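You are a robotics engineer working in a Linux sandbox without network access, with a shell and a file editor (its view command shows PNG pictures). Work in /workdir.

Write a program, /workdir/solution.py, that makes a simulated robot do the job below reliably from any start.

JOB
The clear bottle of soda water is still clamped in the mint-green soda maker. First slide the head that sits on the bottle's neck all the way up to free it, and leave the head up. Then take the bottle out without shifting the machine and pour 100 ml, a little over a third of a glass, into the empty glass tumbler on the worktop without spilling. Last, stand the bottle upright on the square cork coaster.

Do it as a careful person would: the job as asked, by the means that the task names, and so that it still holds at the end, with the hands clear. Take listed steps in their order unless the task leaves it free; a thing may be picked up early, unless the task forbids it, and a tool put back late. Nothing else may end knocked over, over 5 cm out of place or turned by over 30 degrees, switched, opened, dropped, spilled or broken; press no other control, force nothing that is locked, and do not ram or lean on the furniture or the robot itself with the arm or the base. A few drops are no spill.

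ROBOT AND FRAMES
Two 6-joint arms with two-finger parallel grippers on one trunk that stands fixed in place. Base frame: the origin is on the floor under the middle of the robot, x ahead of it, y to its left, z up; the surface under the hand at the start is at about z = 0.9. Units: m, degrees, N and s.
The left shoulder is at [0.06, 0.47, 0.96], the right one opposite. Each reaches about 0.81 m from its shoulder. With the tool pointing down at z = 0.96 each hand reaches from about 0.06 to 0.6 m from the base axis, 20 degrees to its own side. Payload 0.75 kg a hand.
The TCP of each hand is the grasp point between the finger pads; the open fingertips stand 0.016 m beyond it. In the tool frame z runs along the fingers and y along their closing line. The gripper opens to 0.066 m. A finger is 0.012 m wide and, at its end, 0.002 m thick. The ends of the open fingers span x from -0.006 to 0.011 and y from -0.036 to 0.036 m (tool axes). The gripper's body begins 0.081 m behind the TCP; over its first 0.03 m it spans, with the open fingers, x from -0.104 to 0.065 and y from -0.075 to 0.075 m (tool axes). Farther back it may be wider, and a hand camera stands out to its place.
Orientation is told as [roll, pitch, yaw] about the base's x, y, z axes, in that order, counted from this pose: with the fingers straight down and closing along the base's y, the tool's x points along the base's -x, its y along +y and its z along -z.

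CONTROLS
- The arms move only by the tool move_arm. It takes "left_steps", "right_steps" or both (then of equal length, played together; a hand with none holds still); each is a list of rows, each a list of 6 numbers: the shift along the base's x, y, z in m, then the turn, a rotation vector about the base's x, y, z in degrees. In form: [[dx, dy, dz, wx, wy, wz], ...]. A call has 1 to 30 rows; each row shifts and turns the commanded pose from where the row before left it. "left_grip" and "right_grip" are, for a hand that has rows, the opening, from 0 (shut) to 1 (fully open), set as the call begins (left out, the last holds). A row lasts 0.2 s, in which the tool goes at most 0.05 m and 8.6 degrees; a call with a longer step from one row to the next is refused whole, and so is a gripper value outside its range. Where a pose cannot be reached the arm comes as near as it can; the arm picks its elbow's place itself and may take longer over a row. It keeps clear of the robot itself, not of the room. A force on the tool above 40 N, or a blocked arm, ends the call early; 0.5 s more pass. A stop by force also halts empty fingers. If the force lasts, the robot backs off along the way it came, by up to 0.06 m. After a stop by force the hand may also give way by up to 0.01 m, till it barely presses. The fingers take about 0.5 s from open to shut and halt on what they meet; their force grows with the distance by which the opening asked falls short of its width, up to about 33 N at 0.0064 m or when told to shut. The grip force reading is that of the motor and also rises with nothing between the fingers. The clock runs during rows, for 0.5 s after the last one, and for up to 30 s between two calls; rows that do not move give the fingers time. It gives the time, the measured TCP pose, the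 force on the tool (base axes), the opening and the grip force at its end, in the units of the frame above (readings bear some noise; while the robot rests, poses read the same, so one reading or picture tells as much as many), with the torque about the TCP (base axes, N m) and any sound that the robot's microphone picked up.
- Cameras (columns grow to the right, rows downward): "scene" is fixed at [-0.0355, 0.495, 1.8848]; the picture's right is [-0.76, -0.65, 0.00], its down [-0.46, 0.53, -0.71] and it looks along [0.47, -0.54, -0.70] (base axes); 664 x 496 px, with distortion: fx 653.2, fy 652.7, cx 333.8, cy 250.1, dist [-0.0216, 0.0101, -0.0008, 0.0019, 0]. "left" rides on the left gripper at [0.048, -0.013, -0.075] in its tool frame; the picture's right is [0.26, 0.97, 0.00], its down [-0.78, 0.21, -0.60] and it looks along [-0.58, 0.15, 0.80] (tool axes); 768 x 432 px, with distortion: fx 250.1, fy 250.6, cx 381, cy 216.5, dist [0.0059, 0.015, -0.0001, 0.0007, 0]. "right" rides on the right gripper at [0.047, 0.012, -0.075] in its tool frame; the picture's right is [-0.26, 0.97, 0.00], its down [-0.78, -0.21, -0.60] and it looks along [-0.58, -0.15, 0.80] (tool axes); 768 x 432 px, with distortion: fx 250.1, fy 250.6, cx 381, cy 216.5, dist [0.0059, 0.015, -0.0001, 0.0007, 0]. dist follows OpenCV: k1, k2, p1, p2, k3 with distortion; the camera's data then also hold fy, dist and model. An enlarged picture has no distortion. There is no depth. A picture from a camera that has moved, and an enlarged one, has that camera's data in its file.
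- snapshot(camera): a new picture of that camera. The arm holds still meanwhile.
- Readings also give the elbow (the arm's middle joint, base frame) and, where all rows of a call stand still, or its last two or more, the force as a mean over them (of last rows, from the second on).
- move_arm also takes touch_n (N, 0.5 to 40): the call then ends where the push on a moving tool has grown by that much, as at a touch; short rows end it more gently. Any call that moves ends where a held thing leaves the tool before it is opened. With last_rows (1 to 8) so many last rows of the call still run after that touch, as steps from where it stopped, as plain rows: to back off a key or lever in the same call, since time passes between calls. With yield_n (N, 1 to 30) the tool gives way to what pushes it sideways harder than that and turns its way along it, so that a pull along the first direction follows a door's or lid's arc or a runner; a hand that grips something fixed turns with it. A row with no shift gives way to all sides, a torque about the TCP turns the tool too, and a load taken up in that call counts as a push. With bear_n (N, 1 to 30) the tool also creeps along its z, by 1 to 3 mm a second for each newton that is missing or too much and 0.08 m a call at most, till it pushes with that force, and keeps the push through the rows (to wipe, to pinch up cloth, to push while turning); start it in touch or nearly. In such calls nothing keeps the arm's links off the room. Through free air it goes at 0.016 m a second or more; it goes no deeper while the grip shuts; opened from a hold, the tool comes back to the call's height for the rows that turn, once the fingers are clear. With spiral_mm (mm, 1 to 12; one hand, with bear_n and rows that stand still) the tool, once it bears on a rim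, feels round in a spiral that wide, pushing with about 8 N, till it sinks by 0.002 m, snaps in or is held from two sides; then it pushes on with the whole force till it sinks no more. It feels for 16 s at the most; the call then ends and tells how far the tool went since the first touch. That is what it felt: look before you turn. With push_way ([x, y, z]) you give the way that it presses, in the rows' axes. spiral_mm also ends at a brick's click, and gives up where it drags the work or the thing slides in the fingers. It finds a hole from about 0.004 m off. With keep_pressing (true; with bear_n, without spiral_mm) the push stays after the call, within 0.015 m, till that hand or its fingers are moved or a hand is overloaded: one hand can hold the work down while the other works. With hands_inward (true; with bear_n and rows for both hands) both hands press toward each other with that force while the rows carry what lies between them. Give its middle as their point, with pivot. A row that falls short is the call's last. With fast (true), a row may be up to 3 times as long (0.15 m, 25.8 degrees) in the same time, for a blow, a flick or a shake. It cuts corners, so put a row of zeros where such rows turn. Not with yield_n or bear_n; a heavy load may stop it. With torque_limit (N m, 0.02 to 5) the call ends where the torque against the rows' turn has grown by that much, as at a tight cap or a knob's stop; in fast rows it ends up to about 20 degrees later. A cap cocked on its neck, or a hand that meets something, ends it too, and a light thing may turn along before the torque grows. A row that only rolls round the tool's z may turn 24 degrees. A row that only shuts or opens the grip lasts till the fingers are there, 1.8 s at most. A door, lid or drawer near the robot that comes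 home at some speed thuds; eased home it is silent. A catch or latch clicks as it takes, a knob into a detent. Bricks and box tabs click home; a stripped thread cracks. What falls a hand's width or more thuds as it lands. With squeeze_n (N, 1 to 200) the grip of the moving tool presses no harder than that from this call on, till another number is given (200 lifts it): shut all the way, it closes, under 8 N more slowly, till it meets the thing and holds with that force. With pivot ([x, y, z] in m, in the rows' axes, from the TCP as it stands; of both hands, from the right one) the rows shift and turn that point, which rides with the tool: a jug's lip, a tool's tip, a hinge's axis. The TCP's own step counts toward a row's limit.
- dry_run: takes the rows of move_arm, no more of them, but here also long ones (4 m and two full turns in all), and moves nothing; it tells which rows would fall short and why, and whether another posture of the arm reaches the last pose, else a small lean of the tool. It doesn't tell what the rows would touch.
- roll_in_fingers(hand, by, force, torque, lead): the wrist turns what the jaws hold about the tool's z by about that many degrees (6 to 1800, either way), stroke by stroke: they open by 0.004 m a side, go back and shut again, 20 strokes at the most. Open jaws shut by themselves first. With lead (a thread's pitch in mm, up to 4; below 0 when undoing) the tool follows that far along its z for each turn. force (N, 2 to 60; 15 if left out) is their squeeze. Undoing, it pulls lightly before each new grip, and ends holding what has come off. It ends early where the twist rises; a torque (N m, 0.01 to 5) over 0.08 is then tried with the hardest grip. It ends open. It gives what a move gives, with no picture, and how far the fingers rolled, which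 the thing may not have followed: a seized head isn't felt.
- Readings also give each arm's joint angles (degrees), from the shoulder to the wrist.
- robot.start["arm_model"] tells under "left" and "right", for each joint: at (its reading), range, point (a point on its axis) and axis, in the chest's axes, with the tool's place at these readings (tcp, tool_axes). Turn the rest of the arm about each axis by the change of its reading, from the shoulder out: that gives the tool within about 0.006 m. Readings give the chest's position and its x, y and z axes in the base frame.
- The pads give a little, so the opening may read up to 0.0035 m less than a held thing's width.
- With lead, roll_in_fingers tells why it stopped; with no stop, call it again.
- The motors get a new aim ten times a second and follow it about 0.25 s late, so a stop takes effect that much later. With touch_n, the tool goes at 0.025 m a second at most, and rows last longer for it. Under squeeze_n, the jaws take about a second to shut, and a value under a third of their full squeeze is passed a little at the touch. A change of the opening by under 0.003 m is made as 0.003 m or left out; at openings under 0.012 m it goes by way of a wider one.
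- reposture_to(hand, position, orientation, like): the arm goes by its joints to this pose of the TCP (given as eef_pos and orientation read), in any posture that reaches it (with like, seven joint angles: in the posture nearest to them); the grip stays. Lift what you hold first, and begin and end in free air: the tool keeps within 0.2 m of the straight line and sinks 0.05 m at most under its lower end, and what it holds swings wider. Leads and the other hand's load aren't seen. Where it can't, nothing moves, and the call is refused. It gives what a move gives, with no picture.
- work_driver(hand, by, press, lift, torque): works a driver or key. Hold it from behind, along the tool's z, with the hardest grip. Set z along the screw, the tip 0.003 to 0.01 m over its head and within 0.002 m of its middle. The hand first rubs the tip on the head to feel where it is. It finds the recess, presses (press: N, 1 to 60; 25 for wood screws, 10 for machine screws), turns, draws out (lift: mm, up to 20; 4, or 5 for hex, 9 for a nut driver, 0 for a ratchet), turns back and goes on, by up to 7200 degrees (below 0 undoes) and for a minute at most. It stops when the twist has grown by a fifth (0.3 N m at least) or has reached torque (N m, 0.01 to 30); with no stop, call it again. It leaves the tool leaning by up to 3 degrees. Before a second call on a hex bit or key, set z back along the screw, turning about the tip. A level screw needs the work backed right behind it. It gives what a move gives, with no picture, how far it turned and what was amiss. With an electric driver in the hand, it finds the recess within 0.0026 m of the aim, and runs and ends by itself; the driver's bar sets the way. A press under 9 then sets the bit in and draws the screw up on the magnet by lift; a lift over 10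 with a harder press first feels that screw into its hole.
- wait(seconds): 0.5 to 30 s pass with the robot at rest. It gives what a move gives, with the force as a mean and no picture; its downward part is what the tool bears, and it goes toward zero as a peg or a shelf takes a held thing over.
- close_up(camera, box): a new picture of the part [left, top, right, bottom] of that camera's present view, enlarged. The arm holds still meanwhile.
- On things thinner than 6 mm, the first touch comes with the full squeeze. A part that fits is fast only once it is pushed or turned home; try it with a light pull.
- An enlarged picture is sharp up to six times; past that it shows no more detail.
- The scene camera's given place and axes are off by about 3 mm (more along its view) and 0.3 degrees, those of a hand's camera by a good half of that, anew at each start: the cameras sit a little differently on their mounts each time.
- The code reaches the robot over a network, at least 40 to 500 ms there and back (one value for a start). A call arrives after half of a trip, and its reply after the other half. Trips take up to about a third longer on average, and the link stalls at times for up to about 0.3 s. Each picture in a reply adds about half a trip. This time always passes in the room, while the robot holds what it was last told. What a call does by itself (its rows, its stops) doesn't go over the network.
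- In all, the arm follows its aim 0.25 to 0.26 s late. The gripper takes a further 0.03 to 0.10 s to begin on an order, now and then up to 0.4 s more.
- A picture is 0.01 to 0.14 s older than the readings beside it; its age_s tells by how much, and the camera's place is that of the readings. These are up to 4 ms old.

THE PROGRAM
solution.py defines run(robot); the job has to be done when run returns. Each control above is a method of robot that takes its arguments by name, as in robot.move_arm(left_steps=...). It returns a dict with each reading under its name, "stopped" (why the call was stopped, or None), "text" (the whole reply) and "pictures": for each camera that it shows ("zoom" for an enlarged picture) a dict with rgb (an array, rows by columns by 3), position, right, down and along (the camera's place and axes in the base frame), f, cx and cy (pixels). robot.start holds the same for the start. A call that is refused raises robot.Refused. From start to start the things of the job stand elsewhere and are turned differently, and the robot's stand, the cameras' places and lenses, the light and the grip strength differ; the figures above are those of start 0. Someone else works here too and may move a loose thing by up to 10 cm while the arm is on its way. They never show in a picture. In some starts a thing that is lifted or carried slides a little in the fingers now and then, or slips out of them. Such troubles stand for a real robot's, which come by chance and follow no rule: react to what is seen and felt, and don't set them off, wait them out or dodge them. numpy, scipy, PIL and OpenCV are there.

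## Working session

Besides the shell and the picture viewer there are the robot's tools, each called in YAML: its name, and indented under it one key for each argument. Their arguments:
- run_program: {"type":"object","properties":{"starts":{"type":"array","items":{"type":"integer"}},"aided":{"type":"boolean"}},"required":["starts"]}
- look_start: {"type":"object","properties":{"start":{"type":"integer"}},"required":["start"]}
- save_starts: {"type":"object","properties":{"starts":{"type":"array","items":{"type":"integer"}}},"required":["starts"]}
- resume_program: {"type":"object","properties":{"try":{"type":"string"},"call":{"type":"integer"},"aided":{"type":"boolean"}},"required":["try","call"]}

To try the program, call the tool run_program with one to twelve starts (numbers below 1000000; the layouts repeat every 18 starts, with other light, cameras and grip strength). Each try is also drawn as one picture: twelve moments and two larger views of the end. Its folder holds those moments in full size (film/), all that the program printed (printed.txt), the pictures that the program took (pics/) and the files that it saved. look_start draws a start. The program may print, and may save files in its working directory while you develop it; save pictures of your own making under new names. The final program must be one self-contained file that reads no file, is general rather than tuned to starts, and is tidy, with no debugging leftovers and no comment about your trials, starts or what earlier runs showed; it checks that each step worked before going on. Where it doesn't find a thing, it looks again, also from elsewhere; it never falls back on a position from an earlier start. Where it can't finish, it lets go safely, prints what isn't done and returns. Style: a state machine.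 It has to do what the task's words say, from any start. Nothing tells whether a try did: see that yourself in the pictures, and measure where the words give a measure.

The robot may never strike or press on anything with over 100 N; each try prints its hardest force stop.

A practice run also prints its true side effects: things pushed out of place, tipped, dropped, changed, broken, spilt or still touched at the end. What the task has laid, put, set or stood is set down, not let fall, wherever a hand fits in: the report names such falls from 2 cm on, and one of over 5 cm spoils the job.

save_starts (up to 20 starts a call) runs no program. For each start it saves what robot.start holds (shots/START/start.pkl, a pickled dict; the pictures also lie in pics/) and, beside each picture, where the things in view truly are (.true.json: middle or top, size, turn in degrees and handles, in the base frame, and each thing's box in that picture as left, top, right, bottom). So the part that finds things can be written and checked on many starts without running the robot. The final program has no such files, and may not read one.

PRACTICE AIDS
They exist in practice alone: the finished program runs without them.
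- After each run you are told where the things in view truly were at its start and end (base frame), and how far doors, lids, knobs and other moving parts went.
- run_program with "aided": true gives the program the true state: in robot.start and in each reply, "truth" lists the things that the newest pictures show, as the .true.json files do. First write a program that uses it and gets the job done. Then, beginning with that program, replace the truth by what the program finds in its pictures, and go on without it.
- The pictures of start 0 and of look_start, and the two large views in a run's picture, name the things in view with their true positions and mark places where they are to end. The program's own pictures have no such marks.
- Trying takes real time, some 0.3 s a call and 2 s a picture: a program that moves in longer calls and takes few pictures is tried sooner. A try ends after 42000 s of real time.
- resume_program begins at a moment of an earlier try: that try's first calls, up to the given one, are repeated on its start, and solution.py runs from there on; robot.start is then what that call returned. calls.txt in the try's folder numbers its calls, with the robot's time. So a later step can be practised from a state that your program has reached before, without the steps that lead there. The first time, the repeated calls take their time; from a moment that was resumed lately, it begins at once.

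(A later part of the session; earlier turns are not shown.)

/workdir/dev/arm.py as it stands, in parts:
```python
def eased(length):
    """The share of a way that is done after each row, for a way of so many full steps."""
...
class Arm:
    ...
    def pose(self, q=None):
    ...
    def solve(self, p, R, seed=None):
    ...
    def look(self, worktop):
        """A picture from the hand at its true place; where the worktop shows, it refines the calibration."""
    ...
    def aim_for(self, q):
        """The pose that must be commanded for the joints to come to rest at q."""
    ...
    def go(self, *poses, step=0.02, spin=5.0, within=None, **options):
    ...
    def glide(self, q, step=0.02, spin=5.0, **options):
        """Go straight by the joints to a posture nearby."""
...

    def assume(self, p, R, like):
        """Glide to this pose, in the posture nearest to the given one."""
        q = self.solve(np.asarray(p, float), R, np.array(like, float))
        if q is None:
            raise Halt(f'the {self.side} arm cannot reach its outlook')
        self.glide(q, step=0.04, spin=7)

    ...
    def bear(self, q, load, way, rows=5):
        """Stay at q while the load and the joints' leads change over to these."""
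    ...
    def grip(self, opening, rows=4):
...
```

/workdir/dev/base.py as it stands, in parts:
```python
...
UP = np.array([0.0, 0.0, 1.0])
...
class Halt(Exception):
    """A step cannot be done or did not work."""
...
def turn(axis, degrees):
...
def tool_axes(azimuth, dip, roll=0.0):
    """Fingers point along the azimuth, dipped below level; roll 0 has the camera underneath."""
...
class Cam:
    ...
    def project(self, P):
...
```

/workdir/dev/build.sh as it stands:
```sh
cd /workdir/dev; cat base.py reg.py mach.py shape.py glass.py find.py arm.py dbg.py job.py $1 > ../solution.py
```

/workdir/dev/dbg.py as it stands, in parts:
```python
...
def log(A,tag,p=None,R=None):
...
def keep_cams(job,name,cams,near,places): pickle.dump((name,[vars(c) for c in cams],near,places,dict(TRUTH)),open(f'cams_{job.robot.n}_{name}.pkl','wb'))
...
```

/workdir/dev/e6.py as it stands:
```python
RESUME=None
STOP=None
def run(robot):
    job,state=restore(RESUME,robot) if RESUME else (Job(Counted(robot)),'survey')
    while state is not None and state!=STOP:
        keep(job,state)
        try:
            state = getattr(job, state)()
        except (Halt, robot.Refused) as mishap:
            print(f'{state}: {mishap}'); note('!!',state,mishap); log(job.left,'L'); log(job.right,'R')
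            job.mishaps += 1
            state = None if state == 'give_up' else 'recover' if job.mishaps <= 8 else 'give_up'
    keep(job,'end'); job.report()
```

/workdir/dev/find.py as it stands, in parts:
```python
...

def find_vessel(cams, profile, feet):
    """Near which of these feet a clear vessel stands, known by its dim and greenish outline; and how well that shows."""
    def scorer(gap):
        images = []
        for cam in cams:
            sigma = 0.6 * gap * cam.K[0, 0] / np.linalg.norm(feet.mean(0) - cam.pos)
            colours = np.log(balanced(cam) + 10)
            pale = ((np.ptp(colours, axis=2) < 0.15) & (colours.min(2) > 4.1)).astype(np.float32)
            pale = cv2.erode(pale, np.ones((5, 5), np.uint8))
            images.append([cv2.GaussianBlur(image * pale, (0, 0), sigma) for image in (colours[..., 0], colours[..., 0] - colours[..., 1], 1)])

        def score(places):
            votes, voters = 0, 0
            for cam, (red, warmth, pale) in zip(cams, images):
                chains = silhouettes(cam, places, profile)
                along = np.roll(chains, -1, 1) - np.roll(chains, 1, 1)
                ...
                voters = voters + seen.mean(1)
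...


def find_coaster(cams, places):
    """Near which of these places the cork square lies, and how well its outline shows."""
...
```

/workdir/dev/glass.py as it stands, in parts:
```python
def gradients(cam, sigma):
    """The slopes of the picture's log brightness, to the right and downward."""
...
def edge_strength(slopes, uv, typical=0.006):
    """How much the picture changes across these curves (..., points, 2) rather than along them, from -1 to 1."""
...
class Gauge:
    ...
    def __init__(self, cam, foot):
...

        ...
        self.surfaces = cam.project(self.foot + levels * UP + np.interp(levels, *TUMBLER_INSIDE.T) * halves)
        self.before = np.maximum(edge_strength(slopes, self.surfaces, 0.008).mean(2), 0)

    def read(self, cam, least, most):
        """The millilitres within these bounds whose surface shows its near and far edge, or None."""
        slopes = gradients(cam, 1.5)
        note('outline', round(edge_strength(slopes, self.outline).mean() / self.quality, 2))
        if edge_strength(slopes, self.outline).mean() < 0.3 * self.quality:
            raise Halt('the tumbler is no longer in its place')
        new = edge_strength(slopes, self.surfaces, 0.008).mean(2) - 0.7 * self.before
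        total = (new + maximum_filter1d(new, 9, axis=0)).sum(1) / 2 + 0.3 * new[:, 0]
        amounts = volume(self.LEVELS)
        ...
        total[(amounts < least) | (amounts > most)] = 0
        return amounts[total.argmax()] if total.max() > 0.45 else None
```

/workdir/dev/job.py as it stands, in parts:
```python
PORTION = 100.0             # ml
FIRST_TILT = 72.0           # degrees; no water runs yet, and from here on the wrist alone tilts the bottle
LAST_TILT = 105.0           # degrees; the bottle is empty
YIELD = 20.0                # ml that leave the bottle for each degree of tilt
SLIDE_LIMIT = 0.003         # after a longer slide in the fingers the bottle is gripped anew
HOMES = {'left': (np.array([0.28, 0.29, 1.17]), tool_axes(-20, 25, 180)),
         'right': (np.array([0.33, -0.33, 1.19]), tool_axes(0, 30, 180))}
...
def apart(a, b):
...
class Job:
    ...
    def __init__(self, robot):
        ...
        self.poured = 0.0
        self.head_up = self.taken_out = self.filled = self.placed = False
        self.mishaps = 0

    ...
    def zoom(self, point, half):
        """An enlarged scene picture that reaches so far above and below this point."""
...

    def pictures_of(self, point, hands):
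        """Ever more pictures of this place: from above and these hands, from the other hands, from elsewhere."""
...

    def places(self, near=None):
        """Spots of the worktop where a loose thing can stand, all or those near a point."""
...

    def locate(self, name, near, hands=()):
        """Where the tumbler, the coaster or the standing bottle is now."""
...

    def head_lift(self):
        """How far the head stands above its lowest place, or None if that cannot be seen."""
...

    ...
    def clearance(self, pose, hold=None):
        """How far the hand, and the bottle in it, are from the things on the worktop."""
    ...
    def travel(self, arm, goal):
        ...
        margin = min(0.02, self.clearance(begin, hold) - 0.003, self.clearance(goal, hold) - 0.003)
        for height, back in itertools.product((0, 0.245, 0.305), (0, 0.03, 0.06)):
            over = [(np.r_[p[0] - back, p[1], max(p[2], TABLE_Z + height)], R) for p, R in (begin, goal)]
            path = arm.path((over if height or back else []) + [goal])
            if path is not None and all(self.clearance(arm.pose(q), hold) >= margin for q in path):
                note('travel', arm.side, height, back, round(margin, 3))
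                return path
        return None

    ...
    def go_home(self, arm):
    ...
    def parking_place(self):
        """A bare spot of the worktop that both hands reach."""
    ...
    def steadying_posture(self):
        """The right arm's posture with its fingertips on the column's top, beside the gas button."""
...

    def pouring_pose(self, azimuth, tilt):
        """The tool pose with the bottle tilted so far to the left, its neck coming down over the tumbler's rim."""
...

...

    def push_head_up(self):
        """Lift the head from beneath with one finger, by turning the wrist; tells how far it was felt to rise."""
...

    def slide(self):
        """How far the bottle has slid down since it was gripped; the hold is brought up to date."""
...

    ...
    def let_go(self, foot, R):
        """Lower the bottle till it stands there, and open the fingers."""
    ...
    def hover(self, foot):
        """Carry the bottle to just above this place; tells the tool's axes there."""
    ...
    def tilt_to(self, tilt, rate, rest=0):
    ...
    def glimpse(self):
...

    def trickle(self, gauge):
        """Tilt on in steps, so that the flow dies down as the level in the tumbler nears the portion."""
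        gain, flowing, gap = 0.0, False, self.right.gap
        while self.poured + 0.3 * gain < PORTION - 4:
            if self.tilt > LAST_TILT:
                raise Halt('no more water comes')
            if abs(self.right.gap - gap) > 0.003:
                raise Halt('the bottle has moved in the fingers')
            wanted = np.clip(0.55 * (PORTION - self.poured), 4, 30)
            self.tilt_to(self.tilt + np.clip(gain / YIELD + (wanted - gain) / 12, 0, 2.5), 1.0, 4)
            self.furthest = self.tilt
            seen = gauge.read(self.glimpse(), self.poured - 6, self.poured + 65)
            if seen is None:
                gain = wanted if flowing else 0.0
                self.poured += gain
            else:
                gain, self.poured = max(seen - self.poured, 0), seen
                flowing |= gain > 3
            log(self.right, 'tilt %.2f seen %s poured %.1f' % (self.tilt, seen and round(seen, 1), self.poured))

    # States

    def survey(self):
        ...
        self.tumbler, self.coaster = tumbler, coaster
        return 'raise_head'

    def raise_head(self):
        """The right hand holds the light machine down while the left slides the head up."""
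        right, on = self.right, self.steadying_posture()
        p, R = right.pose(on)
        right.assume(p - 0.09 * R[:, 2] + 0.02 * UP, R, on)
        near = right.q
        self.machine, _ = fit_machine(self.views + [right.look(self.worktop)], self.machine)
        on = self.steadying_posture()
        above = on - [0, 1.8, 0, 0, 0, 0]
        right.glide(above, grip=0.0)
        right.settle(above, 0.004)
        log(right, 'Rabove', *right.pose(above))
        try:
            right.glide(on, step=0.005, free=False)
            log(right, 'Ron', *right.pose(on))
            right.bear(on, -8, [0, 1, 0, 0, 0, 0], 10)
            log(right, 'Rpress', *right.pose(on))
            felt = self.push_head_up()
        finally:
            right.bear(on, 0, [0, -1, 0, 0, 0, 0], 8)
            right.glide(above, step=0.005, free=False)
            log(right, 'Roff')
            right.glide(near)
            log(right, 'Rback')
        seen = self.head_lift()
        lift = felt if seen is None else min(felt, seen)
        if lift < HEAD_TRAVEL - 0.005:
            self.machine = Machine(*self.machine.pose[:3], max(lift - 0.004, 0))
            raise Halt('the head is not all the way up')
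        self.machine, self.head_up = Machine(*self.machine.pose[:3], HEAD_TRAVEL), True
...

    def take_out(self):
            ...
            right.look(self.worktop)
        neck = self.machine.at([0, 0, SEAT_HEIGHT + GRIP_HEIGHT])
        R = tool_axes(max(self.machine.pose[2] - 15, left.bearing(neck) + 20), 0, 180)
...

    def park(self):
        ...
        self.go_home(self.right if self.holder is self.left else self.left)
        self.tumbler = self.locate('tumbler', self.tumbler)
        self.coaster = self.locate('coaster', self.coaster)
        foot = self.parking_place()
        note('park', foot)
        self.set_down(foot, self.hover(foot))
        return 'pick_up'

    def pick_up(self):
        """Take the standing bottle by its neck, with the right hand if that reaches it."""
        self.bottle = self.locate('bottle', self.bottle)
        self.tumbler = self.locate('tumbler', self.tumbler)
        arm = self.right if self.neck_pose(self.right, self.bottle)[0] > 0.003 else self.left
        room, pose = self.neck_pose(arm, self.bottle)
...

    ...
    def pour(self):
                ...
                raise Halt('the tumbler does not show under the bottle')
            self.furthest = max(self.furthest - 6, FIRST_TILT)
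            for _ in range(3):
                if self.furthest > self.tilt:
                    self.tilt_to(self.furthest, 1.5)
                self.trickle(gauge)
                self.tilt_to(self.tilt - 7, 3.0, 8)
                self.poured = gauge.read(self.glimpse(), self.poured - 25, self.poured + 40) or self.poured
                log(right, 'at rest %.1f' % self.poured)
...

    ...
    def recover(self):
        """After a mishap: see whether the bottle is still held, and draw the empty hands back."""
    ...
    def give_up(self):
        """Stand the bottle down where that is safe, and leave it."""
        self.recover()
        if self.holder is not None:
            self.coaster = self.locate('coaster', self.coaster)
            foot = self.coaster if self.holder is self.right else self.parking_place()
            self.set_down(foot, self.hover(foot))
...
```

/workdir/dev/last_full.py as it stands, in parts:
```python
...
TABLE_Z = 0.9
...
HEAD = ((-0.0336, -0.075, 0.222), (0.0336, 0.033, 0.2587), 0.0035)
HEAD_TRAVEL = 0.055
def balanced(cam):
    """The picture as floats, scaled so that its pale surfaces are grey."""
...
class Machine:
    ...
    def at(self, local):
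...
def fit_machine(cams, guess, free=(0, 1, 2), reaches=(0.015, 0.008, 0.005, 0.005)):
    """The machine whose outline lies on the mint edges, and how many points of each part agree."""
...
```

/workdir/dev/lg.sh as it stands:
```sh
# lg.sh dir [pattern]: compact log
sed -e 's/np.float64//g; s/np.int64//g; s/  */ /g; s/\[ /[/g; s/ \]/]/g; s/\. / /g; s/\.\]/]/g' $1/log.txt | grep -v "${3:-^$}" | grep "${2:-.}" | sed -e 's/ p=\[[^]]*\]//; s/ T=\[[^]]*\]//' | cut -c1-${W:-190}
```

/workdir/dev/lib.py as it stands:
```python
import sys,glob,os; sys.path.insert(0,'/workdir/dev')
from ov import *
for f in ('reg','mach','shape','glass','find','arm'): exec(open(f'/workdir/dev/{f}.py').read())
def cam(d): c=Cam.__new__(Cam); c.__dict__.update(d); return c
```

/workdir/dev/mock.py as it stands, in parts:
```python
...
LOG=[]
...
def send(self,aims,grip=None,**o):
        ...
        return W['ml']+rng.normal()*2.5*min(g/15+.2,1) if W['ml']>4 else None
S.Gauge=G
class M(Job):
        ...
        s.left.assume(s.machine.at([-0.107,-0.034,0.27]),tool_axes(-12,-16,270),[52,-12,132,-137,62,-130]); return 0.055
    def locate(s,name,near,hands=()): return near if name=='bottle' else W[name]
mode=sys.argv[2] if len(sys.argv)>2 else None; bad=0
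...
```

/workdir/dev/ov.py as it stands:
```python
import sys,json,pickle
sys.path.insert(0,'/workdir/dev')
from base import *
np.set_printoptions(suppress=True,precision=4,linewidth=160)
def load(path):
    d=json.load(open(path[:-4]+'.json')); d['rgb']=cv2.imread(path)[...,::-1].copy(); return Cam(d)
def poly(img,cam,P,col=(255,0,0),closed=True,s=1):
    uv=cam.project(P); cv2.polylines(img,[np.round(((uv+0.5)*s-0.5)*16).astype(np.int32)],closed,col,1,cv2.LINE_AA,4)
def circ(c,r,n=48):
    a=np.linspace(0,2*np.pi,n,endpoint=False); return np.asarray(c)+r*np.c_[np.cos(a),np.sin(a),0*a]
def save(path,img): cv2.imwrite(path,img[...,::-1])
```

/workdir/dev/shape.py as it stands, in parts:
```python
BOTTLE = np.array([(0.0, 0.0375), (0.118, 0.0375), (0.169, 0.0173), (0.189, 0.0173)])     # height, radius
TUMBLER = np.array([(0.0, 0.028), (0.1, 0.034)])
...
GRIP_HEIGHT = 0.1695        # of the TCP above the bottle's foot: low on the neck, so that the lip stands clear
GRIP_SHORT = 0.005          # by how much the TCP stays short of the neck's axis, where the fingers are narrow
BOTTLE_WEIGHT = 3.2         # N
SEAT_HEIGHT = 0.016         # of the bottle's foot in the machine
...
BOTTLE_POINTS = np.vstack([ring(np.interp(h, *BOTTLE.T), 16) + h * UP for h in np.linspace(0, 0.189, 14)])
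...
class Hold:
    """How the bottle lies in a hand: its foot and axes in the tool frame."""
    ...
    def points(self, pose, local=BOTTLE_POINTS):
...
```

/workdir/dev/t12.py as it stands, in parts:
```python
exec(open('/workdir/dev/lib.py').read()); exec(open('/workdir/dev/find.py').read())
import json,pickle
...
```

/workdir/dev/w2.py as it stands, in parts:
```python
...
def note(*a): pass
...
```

```bash
cd /workdir; cp dev/job.py dev/job_026.py; python - <<'E'
def sub(path,*pairs):
    s=open(path).read()
    for a,b in pairs:
        assert s.count(a)==1,(path,s.count(a),a)
        s=s.replace(a,b)
    open(path,'w').write(s)

sub('dev/arm.py',("""    def assume(self, p, R, like):
""","""    def stride(self, q):
        \"\"\"Stretch the arm out or draw it in by stairs: shoulder and elbow turning against each other read as a great force.\"\"\"
        knots = np.linspace(self.q, q, int(abs(q[2] - self.q[2]) / 18) + 2)
        for begin, end in zip(knots, knots[1:]):
            raised = (begin + end) / 2
            raised[1:3] = np.minimum(begin, end)[1:3] - 1
            self.glide(raised)
            self.glide(end)

    def assume(self, p, R, like):
"""))

sub('dev/glass.py',
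("""        self.before = np.maximum(edge_strength(slopes, self.surfaces, 0.008).mean(2), 0)

    def read(self, cam, least, most):
        \"\"\"The millilitres within these bounds whose surface shows its near and far edge, or None.\"\"\"
        slopes = gradients(cam, 1.5)
        note('outline', round(edge_strength(slopes, self.outline).mean() / self.quality, 2))
        if edge_strength(slopes, self.outline).mean() < 0.3 * self.quality:
            raise Halt('the tumbler is no longer in its place')
        new = edge_strength(slopes, self.surfaces, 0.008).mean(2) - 0.7 * self.before
""","""        self.before = np.maximum(self.edges(cam), 0)
        self.last, self.calm = self.pattern(cam), np.inf

    def edges(self, cam):
        \"\"\"How well the near and the far edge of a surface show at each level.\"\"\"
        return np.mean([edge_strength(gradients(cam, sigma), self.surfaces, 0.008).mean(2) for sigma in (1.5, 2.5)], axis=0)

    def pattern(self, cam):
        return np.nan_to_num([pick(slope, self.surfaces[self.LEVELS < 0.06]) for slope in gradients(cam, 1.5)])

    def stirred(self, cam):
        \"\"\"Whether the tumbler's inside has changed since the last picture, more than it does while all is calm.\"\"\"
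        now = self.pattern(cam)
        change, self.last = np.abs(now - self.last).mean(), now
        self.calm = min(self.calm, change)
        note('change', round(change / self.calm, 1))
        return change > 1.8 * self.calm

    def read(self, cam, least, most):
        \"\"\"The millilitres within these bounds whose surface shows its near and far edge, or None.\"\"\"
        note('outline', round(edge_strength(gradients(cam, 1.5), self.outline).mean() / self.quality, 2))
        if edge_strength(gradients(cam, 1.5), self.outline).mean() < 0.2 * self.quality:
            raise Halt('the tumbler is no longer in its place')
        new = self.edges(cam) - 0.7 * self.before
"""),
("total.max() > 0.45","total.max() > 0.3"))

sub('dev/find.py',("""def find_vessel(cams, profile, feet):
""","""def blanked(cam, points):
    \"\"\"The picture with the thing that these points outline painted out.\"\"\"
    cam, ahead = copy.copy(cam), points[(points - cam.pos) @ cam.R[2] > 0.02]
    if len(ahead) > 2:
        hull = cv2.convexHull(cam.project(ahead).astype(np.int32))
        cam.rgb = cv2.fillConvexPoly(np.ascontiguousarray(cam.rgb).copy(), hull, (0, 0, 0))
    return cam


def find_vessel(cams, profile, feet):
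"""))

sub('dev/shape.py',("GRIP_SHORT =","GRIP_GAP = 0.0343           # what the fingers read there; lower, on the shoulder, it grows by 0.8 mm for each mm\nGRIP_SHORT ="))

s=open('dev/job.py').read()
a=s.index("    def pictures_of("); b=s.index("    def places(")
s=s[:a]+'''    def overlook(self, arm):
        """A picture of the worktop from this free hand, which nods at its home for it."""
        p, R = HOMES[arm.side]
        self.go_home(arm)
        arm.go((p, turn(np.cross(UP, R[:, 2]), 25) @ R))
        cam = arm.look(self.worktop)
        arm.go((p, R))
        return cam

    def pictures_of(self, point, hands):
        """Pictures of this place from above and from these hands; then, if those do not do, from elsewhere."""
        yield [self.zoom(point + 0.05 * UP, 0.16)] + [arm.look(self.worktop) for arm in hands]
        cams = [arm.look(self.worktop) if arm is self.holder else self.overlook(arm) for arm in (self.left, self.right)]
        yield cams + [self.zoom(point + 0.05 * UP, 0.2)]

'''+s[b:]
a=s.index("    def locate("); b=s.index("    def head_lift(")
s=s[:a]+'''    def locate(self, name, near, hands=(), needed=True):
        """Where the tumbler, the coaster or the standing bottle is now; unless a sight is needed, a hidden one keeps its place."""
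        for cams in self.pictures_of(near, hands):
            keep_cams(self, name, cams, near, self.places(near))
            if name == 'coaster':
                place, quality = find_coaster(cams, self.places(near))
            elif name == 'bottle':
                place, quality = find_vessel(cams, BOTTLE, self.places(near))
            else:
                bottle = self.bottle + BOTTLE_POINTS if self.holder is None else self.hold.points(self.holder.pose())
                place, quality = find_vessel([blanked(cam, bottle) for cam in cams], TUMBLER, self.places(near))
            note('locate', name, len(cams), place, round(quality, 2), place is not None and ((place - near) * 1000).round(1))
            if quality > 0.6:
                return place
            if quality > 0.3 and apart(place, near) < 0.008:
                return (place + near) / 2
        if needed:
            raise Halt(f'the {name} is not to be seen')
        return near

'''+s[b:]

a=s.index("    def push_head_up("); b=s.index("    def slide(")
s=s[:a]+'''    def steady_machine(self):
        """Press the shut fingers of the right hand on the column's top."""
        right = self.right
        right.assume(*self.steadying_outlook())
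        self.machine, _ = fit_machine(self.views + [right.look(self.worktop)], self.machine)
        above = self.steadying_posture() - [0, 1.8, 0, 0, 0, 0]
        right.grip(0.0, 3)
        self.at_machine = True
        for _ in range(4):
            right.stride(above)
            log(right, 'Rabove', *right.pose(above))
            if np.linalg.norm(right.pose()[0] - right.pose(above)[0]) < 0.005:
                break
        on = right.q + [0, 1.8, 0, 0, 0, 0]
        right.glide(on, step=0.005, free=False)
        log(right, 'Ron', *right.pose(on))
        right.bear(on, -8, [0, 1, 0, 0, 0, 0], 10)
        log(right, 'Rpress', *right.pose(on))

    def push_head_up(self):
        """Lift the head from beneath with one finger, by turning the wrist; tells how far it was felt to rise."""
        left, machine = self.left, self.machine
        R = tool_axes(machine.pose[2] - 12, -2, 270)
        ahead = R[:, 2]
        p = machine.at([-0.012, -0.055, 0.248 + machine.lift])
        left.go((p - 0.08 * ahead, R), within=0.002)
        left.go((p, R), step=0.01, within=0.0015)
        left.go((p + 0.005 * UP, R), step=0.005, free=False)
        wrist, seed = p + 0.005 * UP - 0.2 * ahead, left.q

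        def finger():
            tcp, axes = left.pose()
            return (tcp + 0.016 * axes[:, 2])[2] - 0.033 * abs(axes[2, 1]) - TABLE_Z - HEAD[0][2]

        def posture(rise):
            axes = turn(np.cross(ahead, UP), np.degrees(rise / 0.218)) @ R
            q = left.solve(wrist + 0.2 * axes[:, 2], axes, seed)
            if q is None:
                raise Halt('the left wrist cannot turn far enough')
            return q
        left.bear(posture(0), 13, np.sign(posture(0.03) - posture(0)) * WRIST)
        offset = np.clip(finger() - machine.lift, -0.004, 0.001)
        log(left, 'preload %.1f' % (finger() * 1000))
        rise, trail = 0.0, []
        for count in range(16):
            rest = HEAD_TRAVEL + 0.001 + offset - finger()
            trail.append((rise, rest))
            stalled = rest < 0.008 and any(rise - before > 0.0035 and was - rest < 0.001 for before, was in trail)
            if rest < 0.0002 or stalled or rise > 0.08:
                break
            step = np.clip(rest - 0.004 if rest > 0.008 else 0.7 * rest, 0.0013, 0.006 if count < 2 else 0.014)
            left.send([left.aim_for(posture(rise + step * t)) for t in eased(step / 0.003)])
            rise += step
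            log(left, 'rise %.1f finger %.1f' % (rise * 1000, finger() * 1000))
        return finger() - offset

    def leave_machine(self):
        """Draw the left finger out from under the head, and lift the right hand off the column."""
        left, right = self.left, self.right
        if apart(left.pose()[0], self.machine.at([-0.012, -0.055, 0])) < 0.06:
            p, R = left.pose()
            left.bear(left.q, 0, -left.way * WRIST, 6)
            left.go((p - 0.007 * UP, R), step=0.005, free=False)
            left.go((p - 0.007 * UP - 0.09 * R[:, 2], R), step=0.015)
            log(left, 'back')
        if right.load:
            right.bear(right.q, 0, [0, -1, 0, 0, 0, 0], 8)
            right.glide(right.q - [0, 2, 0.5, 0, 0, 0], step=0.005, free=False)
            log(right, 'Roff')
        right.stride(right.solve(*self.steadying_outlook()))
        log(right, 'Rback')

    def grip_neck(self, arm, p, R):
        """Shut the fingers on the neck; their gap tells whether they sit at the right height."""
        for last in (False, False, True):
            arm.go((p, R), step=0.01, within=0.0012)
            log(arm, 'at neck', p, R)
            arm.grip(0.0, 6)
            log(arm, 'shut', p, R)
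            if not 0.028 < arm.gap < 0.042:
                raise Halt("the fingers did not shut on the bottle's neck")
            if last or abs(arm.gap - GRIP_GAP) < 0.0011:
                return
            p = np.r_[p[:2], arm.pose()[0][2] + (arm.gap - GRIP_GAP) / 0.8]
            arm.grip(1.0, 4)

    def pick(self, arm, pose, foot, height):
        """Grip the neck in this pose and lift the bottle; if it slides, put it down and grip anew."""
        for _ in range(4):
            if arm.gap < 0.06:
                raise Halt(f'the {arm.side} hand is not open')
            self.grip_neck(arm, *pose)
            self.holder, self.hold, self.bottle = arm, Hold(arm.pose(), foot, arm.gap), None
            arm.load, arm.load_place = BOTTLE_WEIGHT, self.hold.foot + self.hold.axes @ (0.05 * UP)
            arm.go((arm.pose()[0] + height * UP, pose[1]), step=0.005)
            log(arm, 'lift')
            if self.slide() < SLIDE_LIMIT:
                return
            self.let_go(foot, pose[1])
        raise Halt('the bottle keeps sliding in the fingers')

'''+s[b:]

a=s.index("    def trickle("); b=s.index("    # States")
s=s[:a]+'''    def trickle(self, gauge):
        """Tilt on in steps, so that the flow dies down as the level in the tumbler nears the portion."""
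        gain, flowing, gap = 0.0, False, self.right.gap
        while self.poured + 0.3 * gain < PORTION - 4:
            if self.tilt > LAST_TILT:
                raise Halt('no more water comes')
            if abs(self.right.gap - gap) > 0.003:
                raise Halt('the bottle has moved in the fingers')
            wanted = np.clip(0.55 * (PORTION - self.poured), 4, 30)
            self.tilt_to(self.tilt + np.clip(gain / YIELD + (wanted - gain) / 12, 0, 2.5), 1.0, 4)
            self.furthest, cam = self.tilt, self.glimpse()
            seen = gauge.read(cam, self.poured - 6, self.poured + 65)
            gain = wanted * flowing if seen is None else max(seen - self.poured, 0)
            self.poured = self.poured + gain if seen is None else seen
            flowing |= gauge.stirred(cam) or gain > 3
            log(self.right, 'tilt %.2f seen %s poured %.1f' % (self.tilt, seen and round(seen, 1), self.poured))
            if seen is None and flowing and self.poured > PORTION - 25:
                return

'''+s[b:]

a=s.index("    def raise_head("); b=s.index("        neck = self.machine.at([0, 0, SEAT_HEIGHT + GRIP_HEIGHT])")
s=s[:a]+'''    def raise_head(self):
        """The right hand holds the light machine down while the left slides the head up."""
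        self.felt = None
        self.steady_machine()
        self.felt = self.push_head_up()
        return 'check_head'

    def check_head(self):
        """Take both hands off the machine, and see how far the head has risen."""
        self.leave_machine()
        lifts = [lift for lift in (self.felt, self.head_lift()) if lift is not None]
        if not lifts:
            raise Halt("the machine's head is not to be seen")
        self.at_machine = False
        if min(lifts) < HEAD_TRAVEL - 0.005:
            self.machine = Machine(*self.machine.pose[:3], max(np.mean(lifts) - 0.003, 0))
            raise Halt('the head is not all the way up')
        self.machine, self.head_up = Machine(*self.machine.pose[:3], HEAD_TRAVEL), True
        return 'take_out'

    def take_out(self):
        """The left hand lifts the bottle by its neck out of the seat and draws it forward."""
        left, right = self.left, self.right
        if right.q[3] < 45:
            home = right.solve(*HOMES['right'], np.array([45, 0, 110, 110, -60, 90.0]))
            right.glide(np.r_[(right.q[:3] + home[:3]) / 2, 0, -15, right.q[5]], step=0.03, spin=5)
            right.glide(home, step=0.04, spin=7, grip=1.0)
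            right.look(self.worktop)
'''+s[b:]
open('dev/job.py','w').write(s)

sub('dev/job.py',
("HOMES = {","WRIST = np.array([0, 0, 0, 1, 1, 1])\nHOMES = {"),
("        self.head_up = self.taken_out = self.filled = self.placed = False\n","        self.felt = None                    # how far the left finger felt the head rise\n        self.at_machine = self.head_up = self.taken_out = self.filled = self.placed = False\n"),
("""    def pouring_pose(self""","""    def steadying_outlook(self):
        \"\"\"The right hand's position, axes and rough posture a little short of the column.\"\"\"
        q = self.steadying_posture()
        p, R = self.right.pose(q)
        return p - 0.09 * R[:, 2] + 0.02 * UP, R, q

    def pouring_pose(self"""),
("""        for height, back in itertools.product((0, 0.245, 0.305), (0, 0.03, 0.06)):
            over = [(np.r_[p[0] - back, p[1], max(p[2], TABLE_Z + height)], R) for p, R in (begin, goal)]
            path = arm.path((over if height or back else []) + [goal])
            if path is not None and all(self.clearance(arm.pose(q), hold) >= margin for q in path):
                note('travel', arm.side, height, back, round(margin, 3))
                return path
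""","""        for elbow, height, back in itertools.product((50, 30), (0, 0.245, 0.305), (0, 0.03, 0.06, 0.09, 0.12)):
            over = [(np.r_[max(p[0] - back, min(p[0], 0.305)), p[1], max(p[2], TABLE_Z + height)], R) for p, R in (begin, goal)]
            path = arm.path((over if height or back else []) + [goal])
            if path is None or min(q[2] for q in path) < min(elbow, path[0][2] - 3, path[-1][2] - 3):
                continue
            if all(self.clearance(arm.pose(q), hold) >= margin for q in path):
                note('travel', arm.side, height, back, round(margin, 3), round(min(q[2] for q in path)))
                return path
"""),
("""        self.tumbler = self.locate('tumbler', self.tumbler)
        self.coaster = self.locate('coaster', self.coaster)
        foot = self.parking_place()""","""        self.tumbler = self.locate('tumbler', self.tumbler, needed=False)
        self.coaster = self.locate('coaster', self.coaster, needed=False)
        foot = self.parking_place()"""),
("""        self.bottle = self.locate('bottle', self.bottle)
        self.tumbler = self.locate('tumbler', self.tumbler)
""","""        self.bottle = self.locate('bottle', self.bottle, needed=False)
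        self.tumbler = self.locate('tumbler', self.tumbler, needed=False)
"""),
("""        self.tumbler = self.locate('tumbler', self.tumbler)
        for self.azimuth""","""        self.tumbler = self.locate('tumbler', self.tumbler, needed=False)
        for self.azimuth"""),
("""        self.coaster = self.locate('coaster', self.coaster)
        axes = self.hover(self.coaster)
        before, self.coaster = self.coaster, self.locate('coaster', self.coaster)
""","""        self.coaster = self.locate('coaster', self.coaster, needed=False)
        axes = self.hover(self.coaster)
        before, self.coaster = self.coaster, self.locate('coaster', self.coaster, needed=False)
"""),
("""            self.coaster = self.locate('coaster', self.coaster)
            foot = self.coaster if""","""            self.coaster = self.locate('coaster', self.coaster, needed=False)
            foot = self.coaster if"""),
("""            return 'raise_head'
        if self.holder is None:""","""            return 'check_head' if self.at_machine else 'raise_head'
        if self.holder is None:"""),
("""        self.recover()
        if self.holder""","""        self.recover()
        if self.at_machine:
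            self.leave_machine()
        if self.holder"""),
("""                if self.furthest > self.tilt:
                    self.tilt_to(self.furthest, 1.5)
""","""                if self.furthest - 1.5 > self.tilt:
                    self.tilt_to(self.furthest - 1.5, 1.5)
"""),
("self.furthest = max(self.furthest - 6, FIRST_TILT)","self.furthest -= 5"),
("self.poured - 25, self.poured + 40)","self.poured - 50, self.poured + 50)"),
)
E
sh dev/build.sh e6.py; sed -n 30,60p dev/mock.py
```

```text
mode=sys.argv[2] if len(sys.argv)>2 else None; bad=0
for seed in range(int(sys.argv[1])):
    s=seed%18; rng=np.random.default_rng(seed); LOG.clear()
    rb=Rb(); rb.start=pickle.load(open(f'/workdir/shots/{s}/start.pkl','rb'))
    T={t['name']:t for t in json.load(open(f'/workdir/shots/{s}/pics/000_scene.true.json'))['things']}
    J=M(rb); J.machine=Machine(*T['soda bottle']['centre'][:2],0,0.0)
    W=dict(tumbler=np.r_[T['tumbler']['centre'][:2],.9],coaster=np.r_[T['cork coaster']['centre'][:2],.905],onset=rng.uniform(76,89),ml=0)
    J.tumbler,J.coaster=W['tumbler'],W['coaster']
    while mode:
        p=W[mode]+heading(rng.uniform(0,360))*rng.uniform(.06,.1); l=p-J.machine.origin; other=W['coaster' if mode=='tumbler' else 'tumbler']
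        if -.18<l[0]<-.02 and apart(p,other)>.1 and machine_distance(p[None]+.01*UP,J.machine)>.045 and l[1]<0: W[mode]=p; break
    J.worktop=Worktop([J.scene]); J.worktop.known[:]=True
    J.left.assume(J.machine.at([-0.17, 0.03, 0.2]), tool_axes(-15, 3, 180), [55, -20, 140, -120, 45, -50])
    state='raise_head'; out=[]; t0=time.time()
    while state:
        try:
            if state=='take_out': J.right.minq3=999
            state=getattr(J,state)()
        except Halt as e:
            out.append(f'{state}: {e}'); J.mishaps+=1; state=None if J.mishaps>1 else 'recover'
    w=[l for l in LOG if l.startswith('watch')]; tr=[l.split()[1][0]+l.split()[2] for l in LOG if l.startswith('travel') and l.split()[2]!='0']
    bad+=not J.placed
    if not mode or out: print(seed,(W[mode or 'tumbler']-J.machine.origin)[:2].round(2),J.placed,'ml %.0f'%W['ml'],'az',J.azimuth,w and w[0][6:10],'q3 %.0f'%J.right.minq3,tr,set(out) or '','%.0fs'%(time.time()-t0))
print('failed',bad)
```

```bash
cd /workdir; python - <<'E'
s=open('dev/mock.py').read()
s=s.replace("def locate(s,name,near,hands=()): return near if name=='bottle' else W[name]","""def locate(s,name,near,hands=(),needed=True):
        if not needed and NOD:
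            for a in (s.left,s.right):
                if a is not s.holder: s.overlook(a)
        return near if name=='bottle' else W[name]""")
s=s.replace("S.Gauge=G","G.stirred=lambda s,c:W['ml']>2\nS.Gauge=G; import os; NOD=os.environ.get('NOD')")
s=s.replace("tr=[l.split()[1][0]+l.split()[2] for l in LOG if l.startswith('travel') and l.split()[2]!='0']","tr=[l.split()[1][0]+'/'.join(l.split()[2:4]) for l in LOG if l.startswith('travel') and (l.split()[2]!='0' or float(l.split()[3])>.05)]")
s=s.replace("if state=='take_out': J.right.minq3=999","if state=='park': J.right.minq3=999")
open('dev/mock.py','w').write(s)
E
NOD=1 python dev/mock.py 18
```

```text
0 [-0.04 -0.25] True ml 97 az 0 -35  q3 97 ['r0/0.06']  2s
1 [-0.17 -0.15] True ml 97 az 10 -35  q3 64 ['l0.305/0']  2s
2 [-0.08 -0.24] True ml 96 az 0 -35  q3 77 ['l0/0.06']  2s
3 [-0.07 -0.25] True ml 97 az 0 -35  q3 71 ['r0/0.06']  2s
4 [-0.04 -0.25] True ml 97 az 0 -35  q3 97 ['r0/0.06']  2s
5 [-0.13 -0.15] True ml 99 az 0 -35  q3 45 ['r0.305/0']  1s
6 [-0.13 -0.25] True ml 94 az 0 -35  q3 57 ['r0/0.09']  1s
7 [-0.04 -0.31] True ml 97 az 0 -35  q3 87 ['r0/0.06']  2s
8 [-0.14 -0.22] True ml 98 az 0 -35  q3 77 ['r0/0.09']  1s
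9 [-0.14 -0.29] True ml 100 az 0 -35  q3 86 ['r0.305/0']  1s
10 [-0.12 -0.2 ] True ml 93 az 0 -35  q3 48 ['r0/0.09']  1s
11 [-0.17 -0.2 ] True ml 99 az 0 -35  q3 69 ['l0.305/0']  1s
12 [-0.05 -0.27] True ml 99 az 0 -35  q3 97 ['r0/0.06']  2s
13 [-0.09 -0.28] True ml 98 az 0 -35  q3 97 ['r0/0.09']  2s
14 [-0.15 -0.15] True ml 97 az 0 -35  q3 65 ['l0/0.12']  1s
15 [-0.16 -0.17] True ml 99 az 0 -35  q3 60 ['r0/0.12']  1s
16 [-0.12 -0.16] True ml 97 az 0 -35  q3 64 ['r0/0.09']  2s
17 [-0.07 -0.23] True ml 99 az 0 -35  q3 96 ['r0/0.06']  2s
failed 0
```

```bash
cd /workdir; cat > dev/w6.py <<'E'
exec(open('/workdir/dev/lib.py').read())
import pickle
for d in sys.argv[1:]:
  out=[]
  for f in sorted(glob.glob(d+'/cams_*_tumbler.pkl'),key=lambda f:int(f.split('_')[-2]))[:9]:
    name,cs,near,places,T=pickle.load(open(f,'rb')); cs=[cam(c) for c in cs]
    off=OFF if out else None
    if not out: OFF=near-np.r_[T['tumbler']['centre'][:2],.9]
    true=np.r_[T['tumbler']['centre'][:2],.9]+OFF
    B=np.array(T['soda bottle']['centre'])-0.0945*UP+OFF+BOTTLE_POINTS
    bl=[blanked(c,B) for c in cs]
    p,q=find_vessel(bl,TUMBLER,places); p2,q2=find_vessel(bl,TUMBLER,places[np.linalg.norm(places-true,axis=1)>0.04])
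    out.append('%d:%.0fmm %.2f/%.2f'%(len(cs),1000*np.linalg.norm(p-true),q,q2))
  print(d[-2:],' '.join(out))
E
python dev/w6.py runs/026_start{4,6,7,8,10,13,15,16}
```

```text
t4 1:2mm 0.59/0.32 1:3mm 0.45/0.29 1:3mm 0.48/0.30 2:10mm 0.59/0.25
t6 1:1mm 0.92/0.42 1:0mm 0.87/0.31 1:0mm 0.87/0.29 1:1mm 0.50/0.36 1:1mm 0.79/0.14 3:1mm 0.89/0.07 4:1mm 0.93/0.17 2:1mm 0.94/0.27
t7 1:0mm 0.81/0.23 1:1mm 0.78/0.18 1:0mm 0.78/0.20 1:1mm 0.70/0.25 2:2mm 0.81/0.10 1:1mm 0.77/0.25 2:1mm 0.64/0.12
t8 1:1mm 0.91/0.31 1:1mm 0.90/0.29 1:4mm 0.21/0.30 3:3mm 0.29/0.13 4:4mm 0.25/0.09 1:4mm 0.22/0.27 3:4mm 0.27/0.20 4:14mm 0.28/0.23 1:80mm 0.29/0.29
10 1:1mm 0.91/0.43 1:2mm 0.75/0.43 1:0mm 0.74/0.44 1:2mm 0.57/0.39 1:110mm 0.47/0.47 3:2mm 0.59/0.46 1:109mm 0.46/0.46 3:2mm 0.67/0.46 2:1mm 0.80/0.21
13 1:0mm 0.85/0.42 1:0mm 0.84/0.42 1:1mm 0.77/0.42 2:1mm 0.90/0.26
15 1:48mm 0.20/0.20 3:54mm 0.27/0.27 4:11mm 0.35/0.26 1:46mm 0.22/0.22 3:10mm 0.30/0.26 4:16mm 0.38/0.32 1:32mm 0.20/0.19 3:2mm 0.37/0.30 4:2mm 0.43/0.34
16 1:2mm 0.67/0.42 1:1mm 0.66/0.31 1:2mm 0.61/0.34 2:1mm 0.84/0.28
```

```bash
cd /workdir; W=120 sh dev/lg.sh runs/026_start4 "^locate\|things"; python dev/w1.py $(ls runs/026_start4/cams_*_tumbler.pkl | sort -t_ -k3 -n | tail -1)
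```

```text
things [0.5132 0.1581 0.255 0] [0.4709 -0.0963 0.9] 0.96 [0.4495 -0.2288 0.905] 2.98
locate tumbler 1 [0.4693 -0.0959 0.9] 0.59 [-1.6 0.4 0]
locate coaster 1 [0.4487 -0.2272 0.905] 0.76 [-0.8 1.6 0]
locate bottle 1 [0.366 0.0106 0.9] 0.77 [-1.7 -8.9 0]
locate tumbler 1 [0.4696 -0.0949 0.9] 0.42 [0.3 1 0]
locate bottle 2 [0.3666 0.0146 0.9] 0.85 [0.6 4 0]
locate tumbler 1 [0.4683 -0.0958 0.9] 0.4 [-1.3 -0.9 0]
locate tumbler 2 [0.4697 -0.0952 0.9] 0.56 [1.4 0.7 0]
locate coaster 1 [0.4475 -0.2252 0.905] 0.52 [-1.2 2 0]
locate coaster 1 [0.4467 -0.2262 0.905] 0.51 [-0.8 -1 0]
locate bottle 2 [0.4453 -0.218 0.9] 0.68 [-1.4 8.3 -5]
locate coaster 2 [0.4488 -0.2299 0.905] 0.83 [2.1 -3.7 0]
```

View /workdir/w1.png

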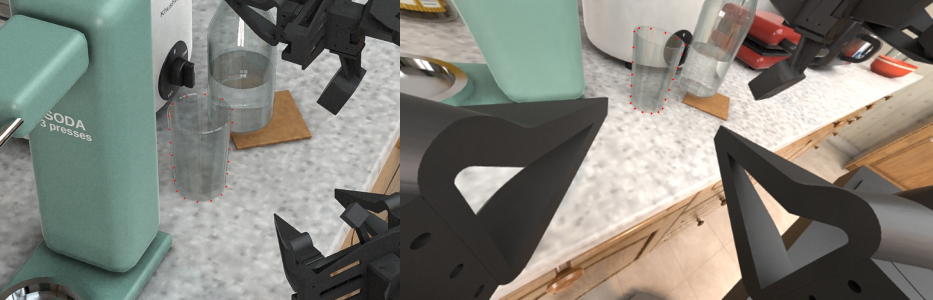

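```bash
cd /workdir; cat > dev/w7.py <<'E'
exec(open('/workdir/dev/lib.py').read())
import pickle
f=sys.argv[1]
name,cs,near,places,T=pickle.load(open(f,'rb')); cs=[cam(c) for c in cs]
OFF=np.array([.003,-.008,0]); print(T['soda bottle']['centre'],T['tumbler']['centre'])
B=np.array(T['soda bottle']['centre'])-0.0945*UP+OFF+BOTTLE_POINTS
bl=[blanked(c,B) for c in cs]
for tag,c in (('both',cs),('scene',cs[:1]),('hand',cs[1:]),('bl both',bl),('bl scene',bl[:1]),('bl hand',bl[1:])):
    p,q=find_vessel(c,TUMBLER,places); print(tag,((p-near)*1000).round(1),round(q,2))
row=[]
for c in bl:
    colours=np.log(balanced(c)+10); pale=((np.ptp(colours,axis=2)<0.15)&(colours.min(2)>4.1))
    w=np.clip(128+1500*cv2.GaussianBlur(colours[...,0]-colours[...,1],(0,0),1.5),0,255)*pale
    im=np.hstack([c.rgb,np.dstack([w]*3).astype(np.uint8)]); row.append(cv2.resize(im,(1400,int(im.shape[0]*1400/im.shape[1]))))
cv2.imwrite('/workdir/w1.png',np.vstack(row)[...,::-1])
E
python dev/w7.py $(ls runs/026_start4/cams_*_tumbler.pkl | sort -t_ -k3 -n | tail -1)
```

```text
[0.465, -0.192, 1.014] [0.467, -0.088, 0.95]
both [1.4 0.7 0. ] 0.56
scene [ 0.7 -0.3  0. ] 0.54
hand [14.2 -7.2  0. ] 0.67
bl both [10.  -7.9  0. ] 0.59
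bl scene [  7.3 -13.6   0. ] 0.52
bl hand [14.2 -7.2  0. ] 0.67
```

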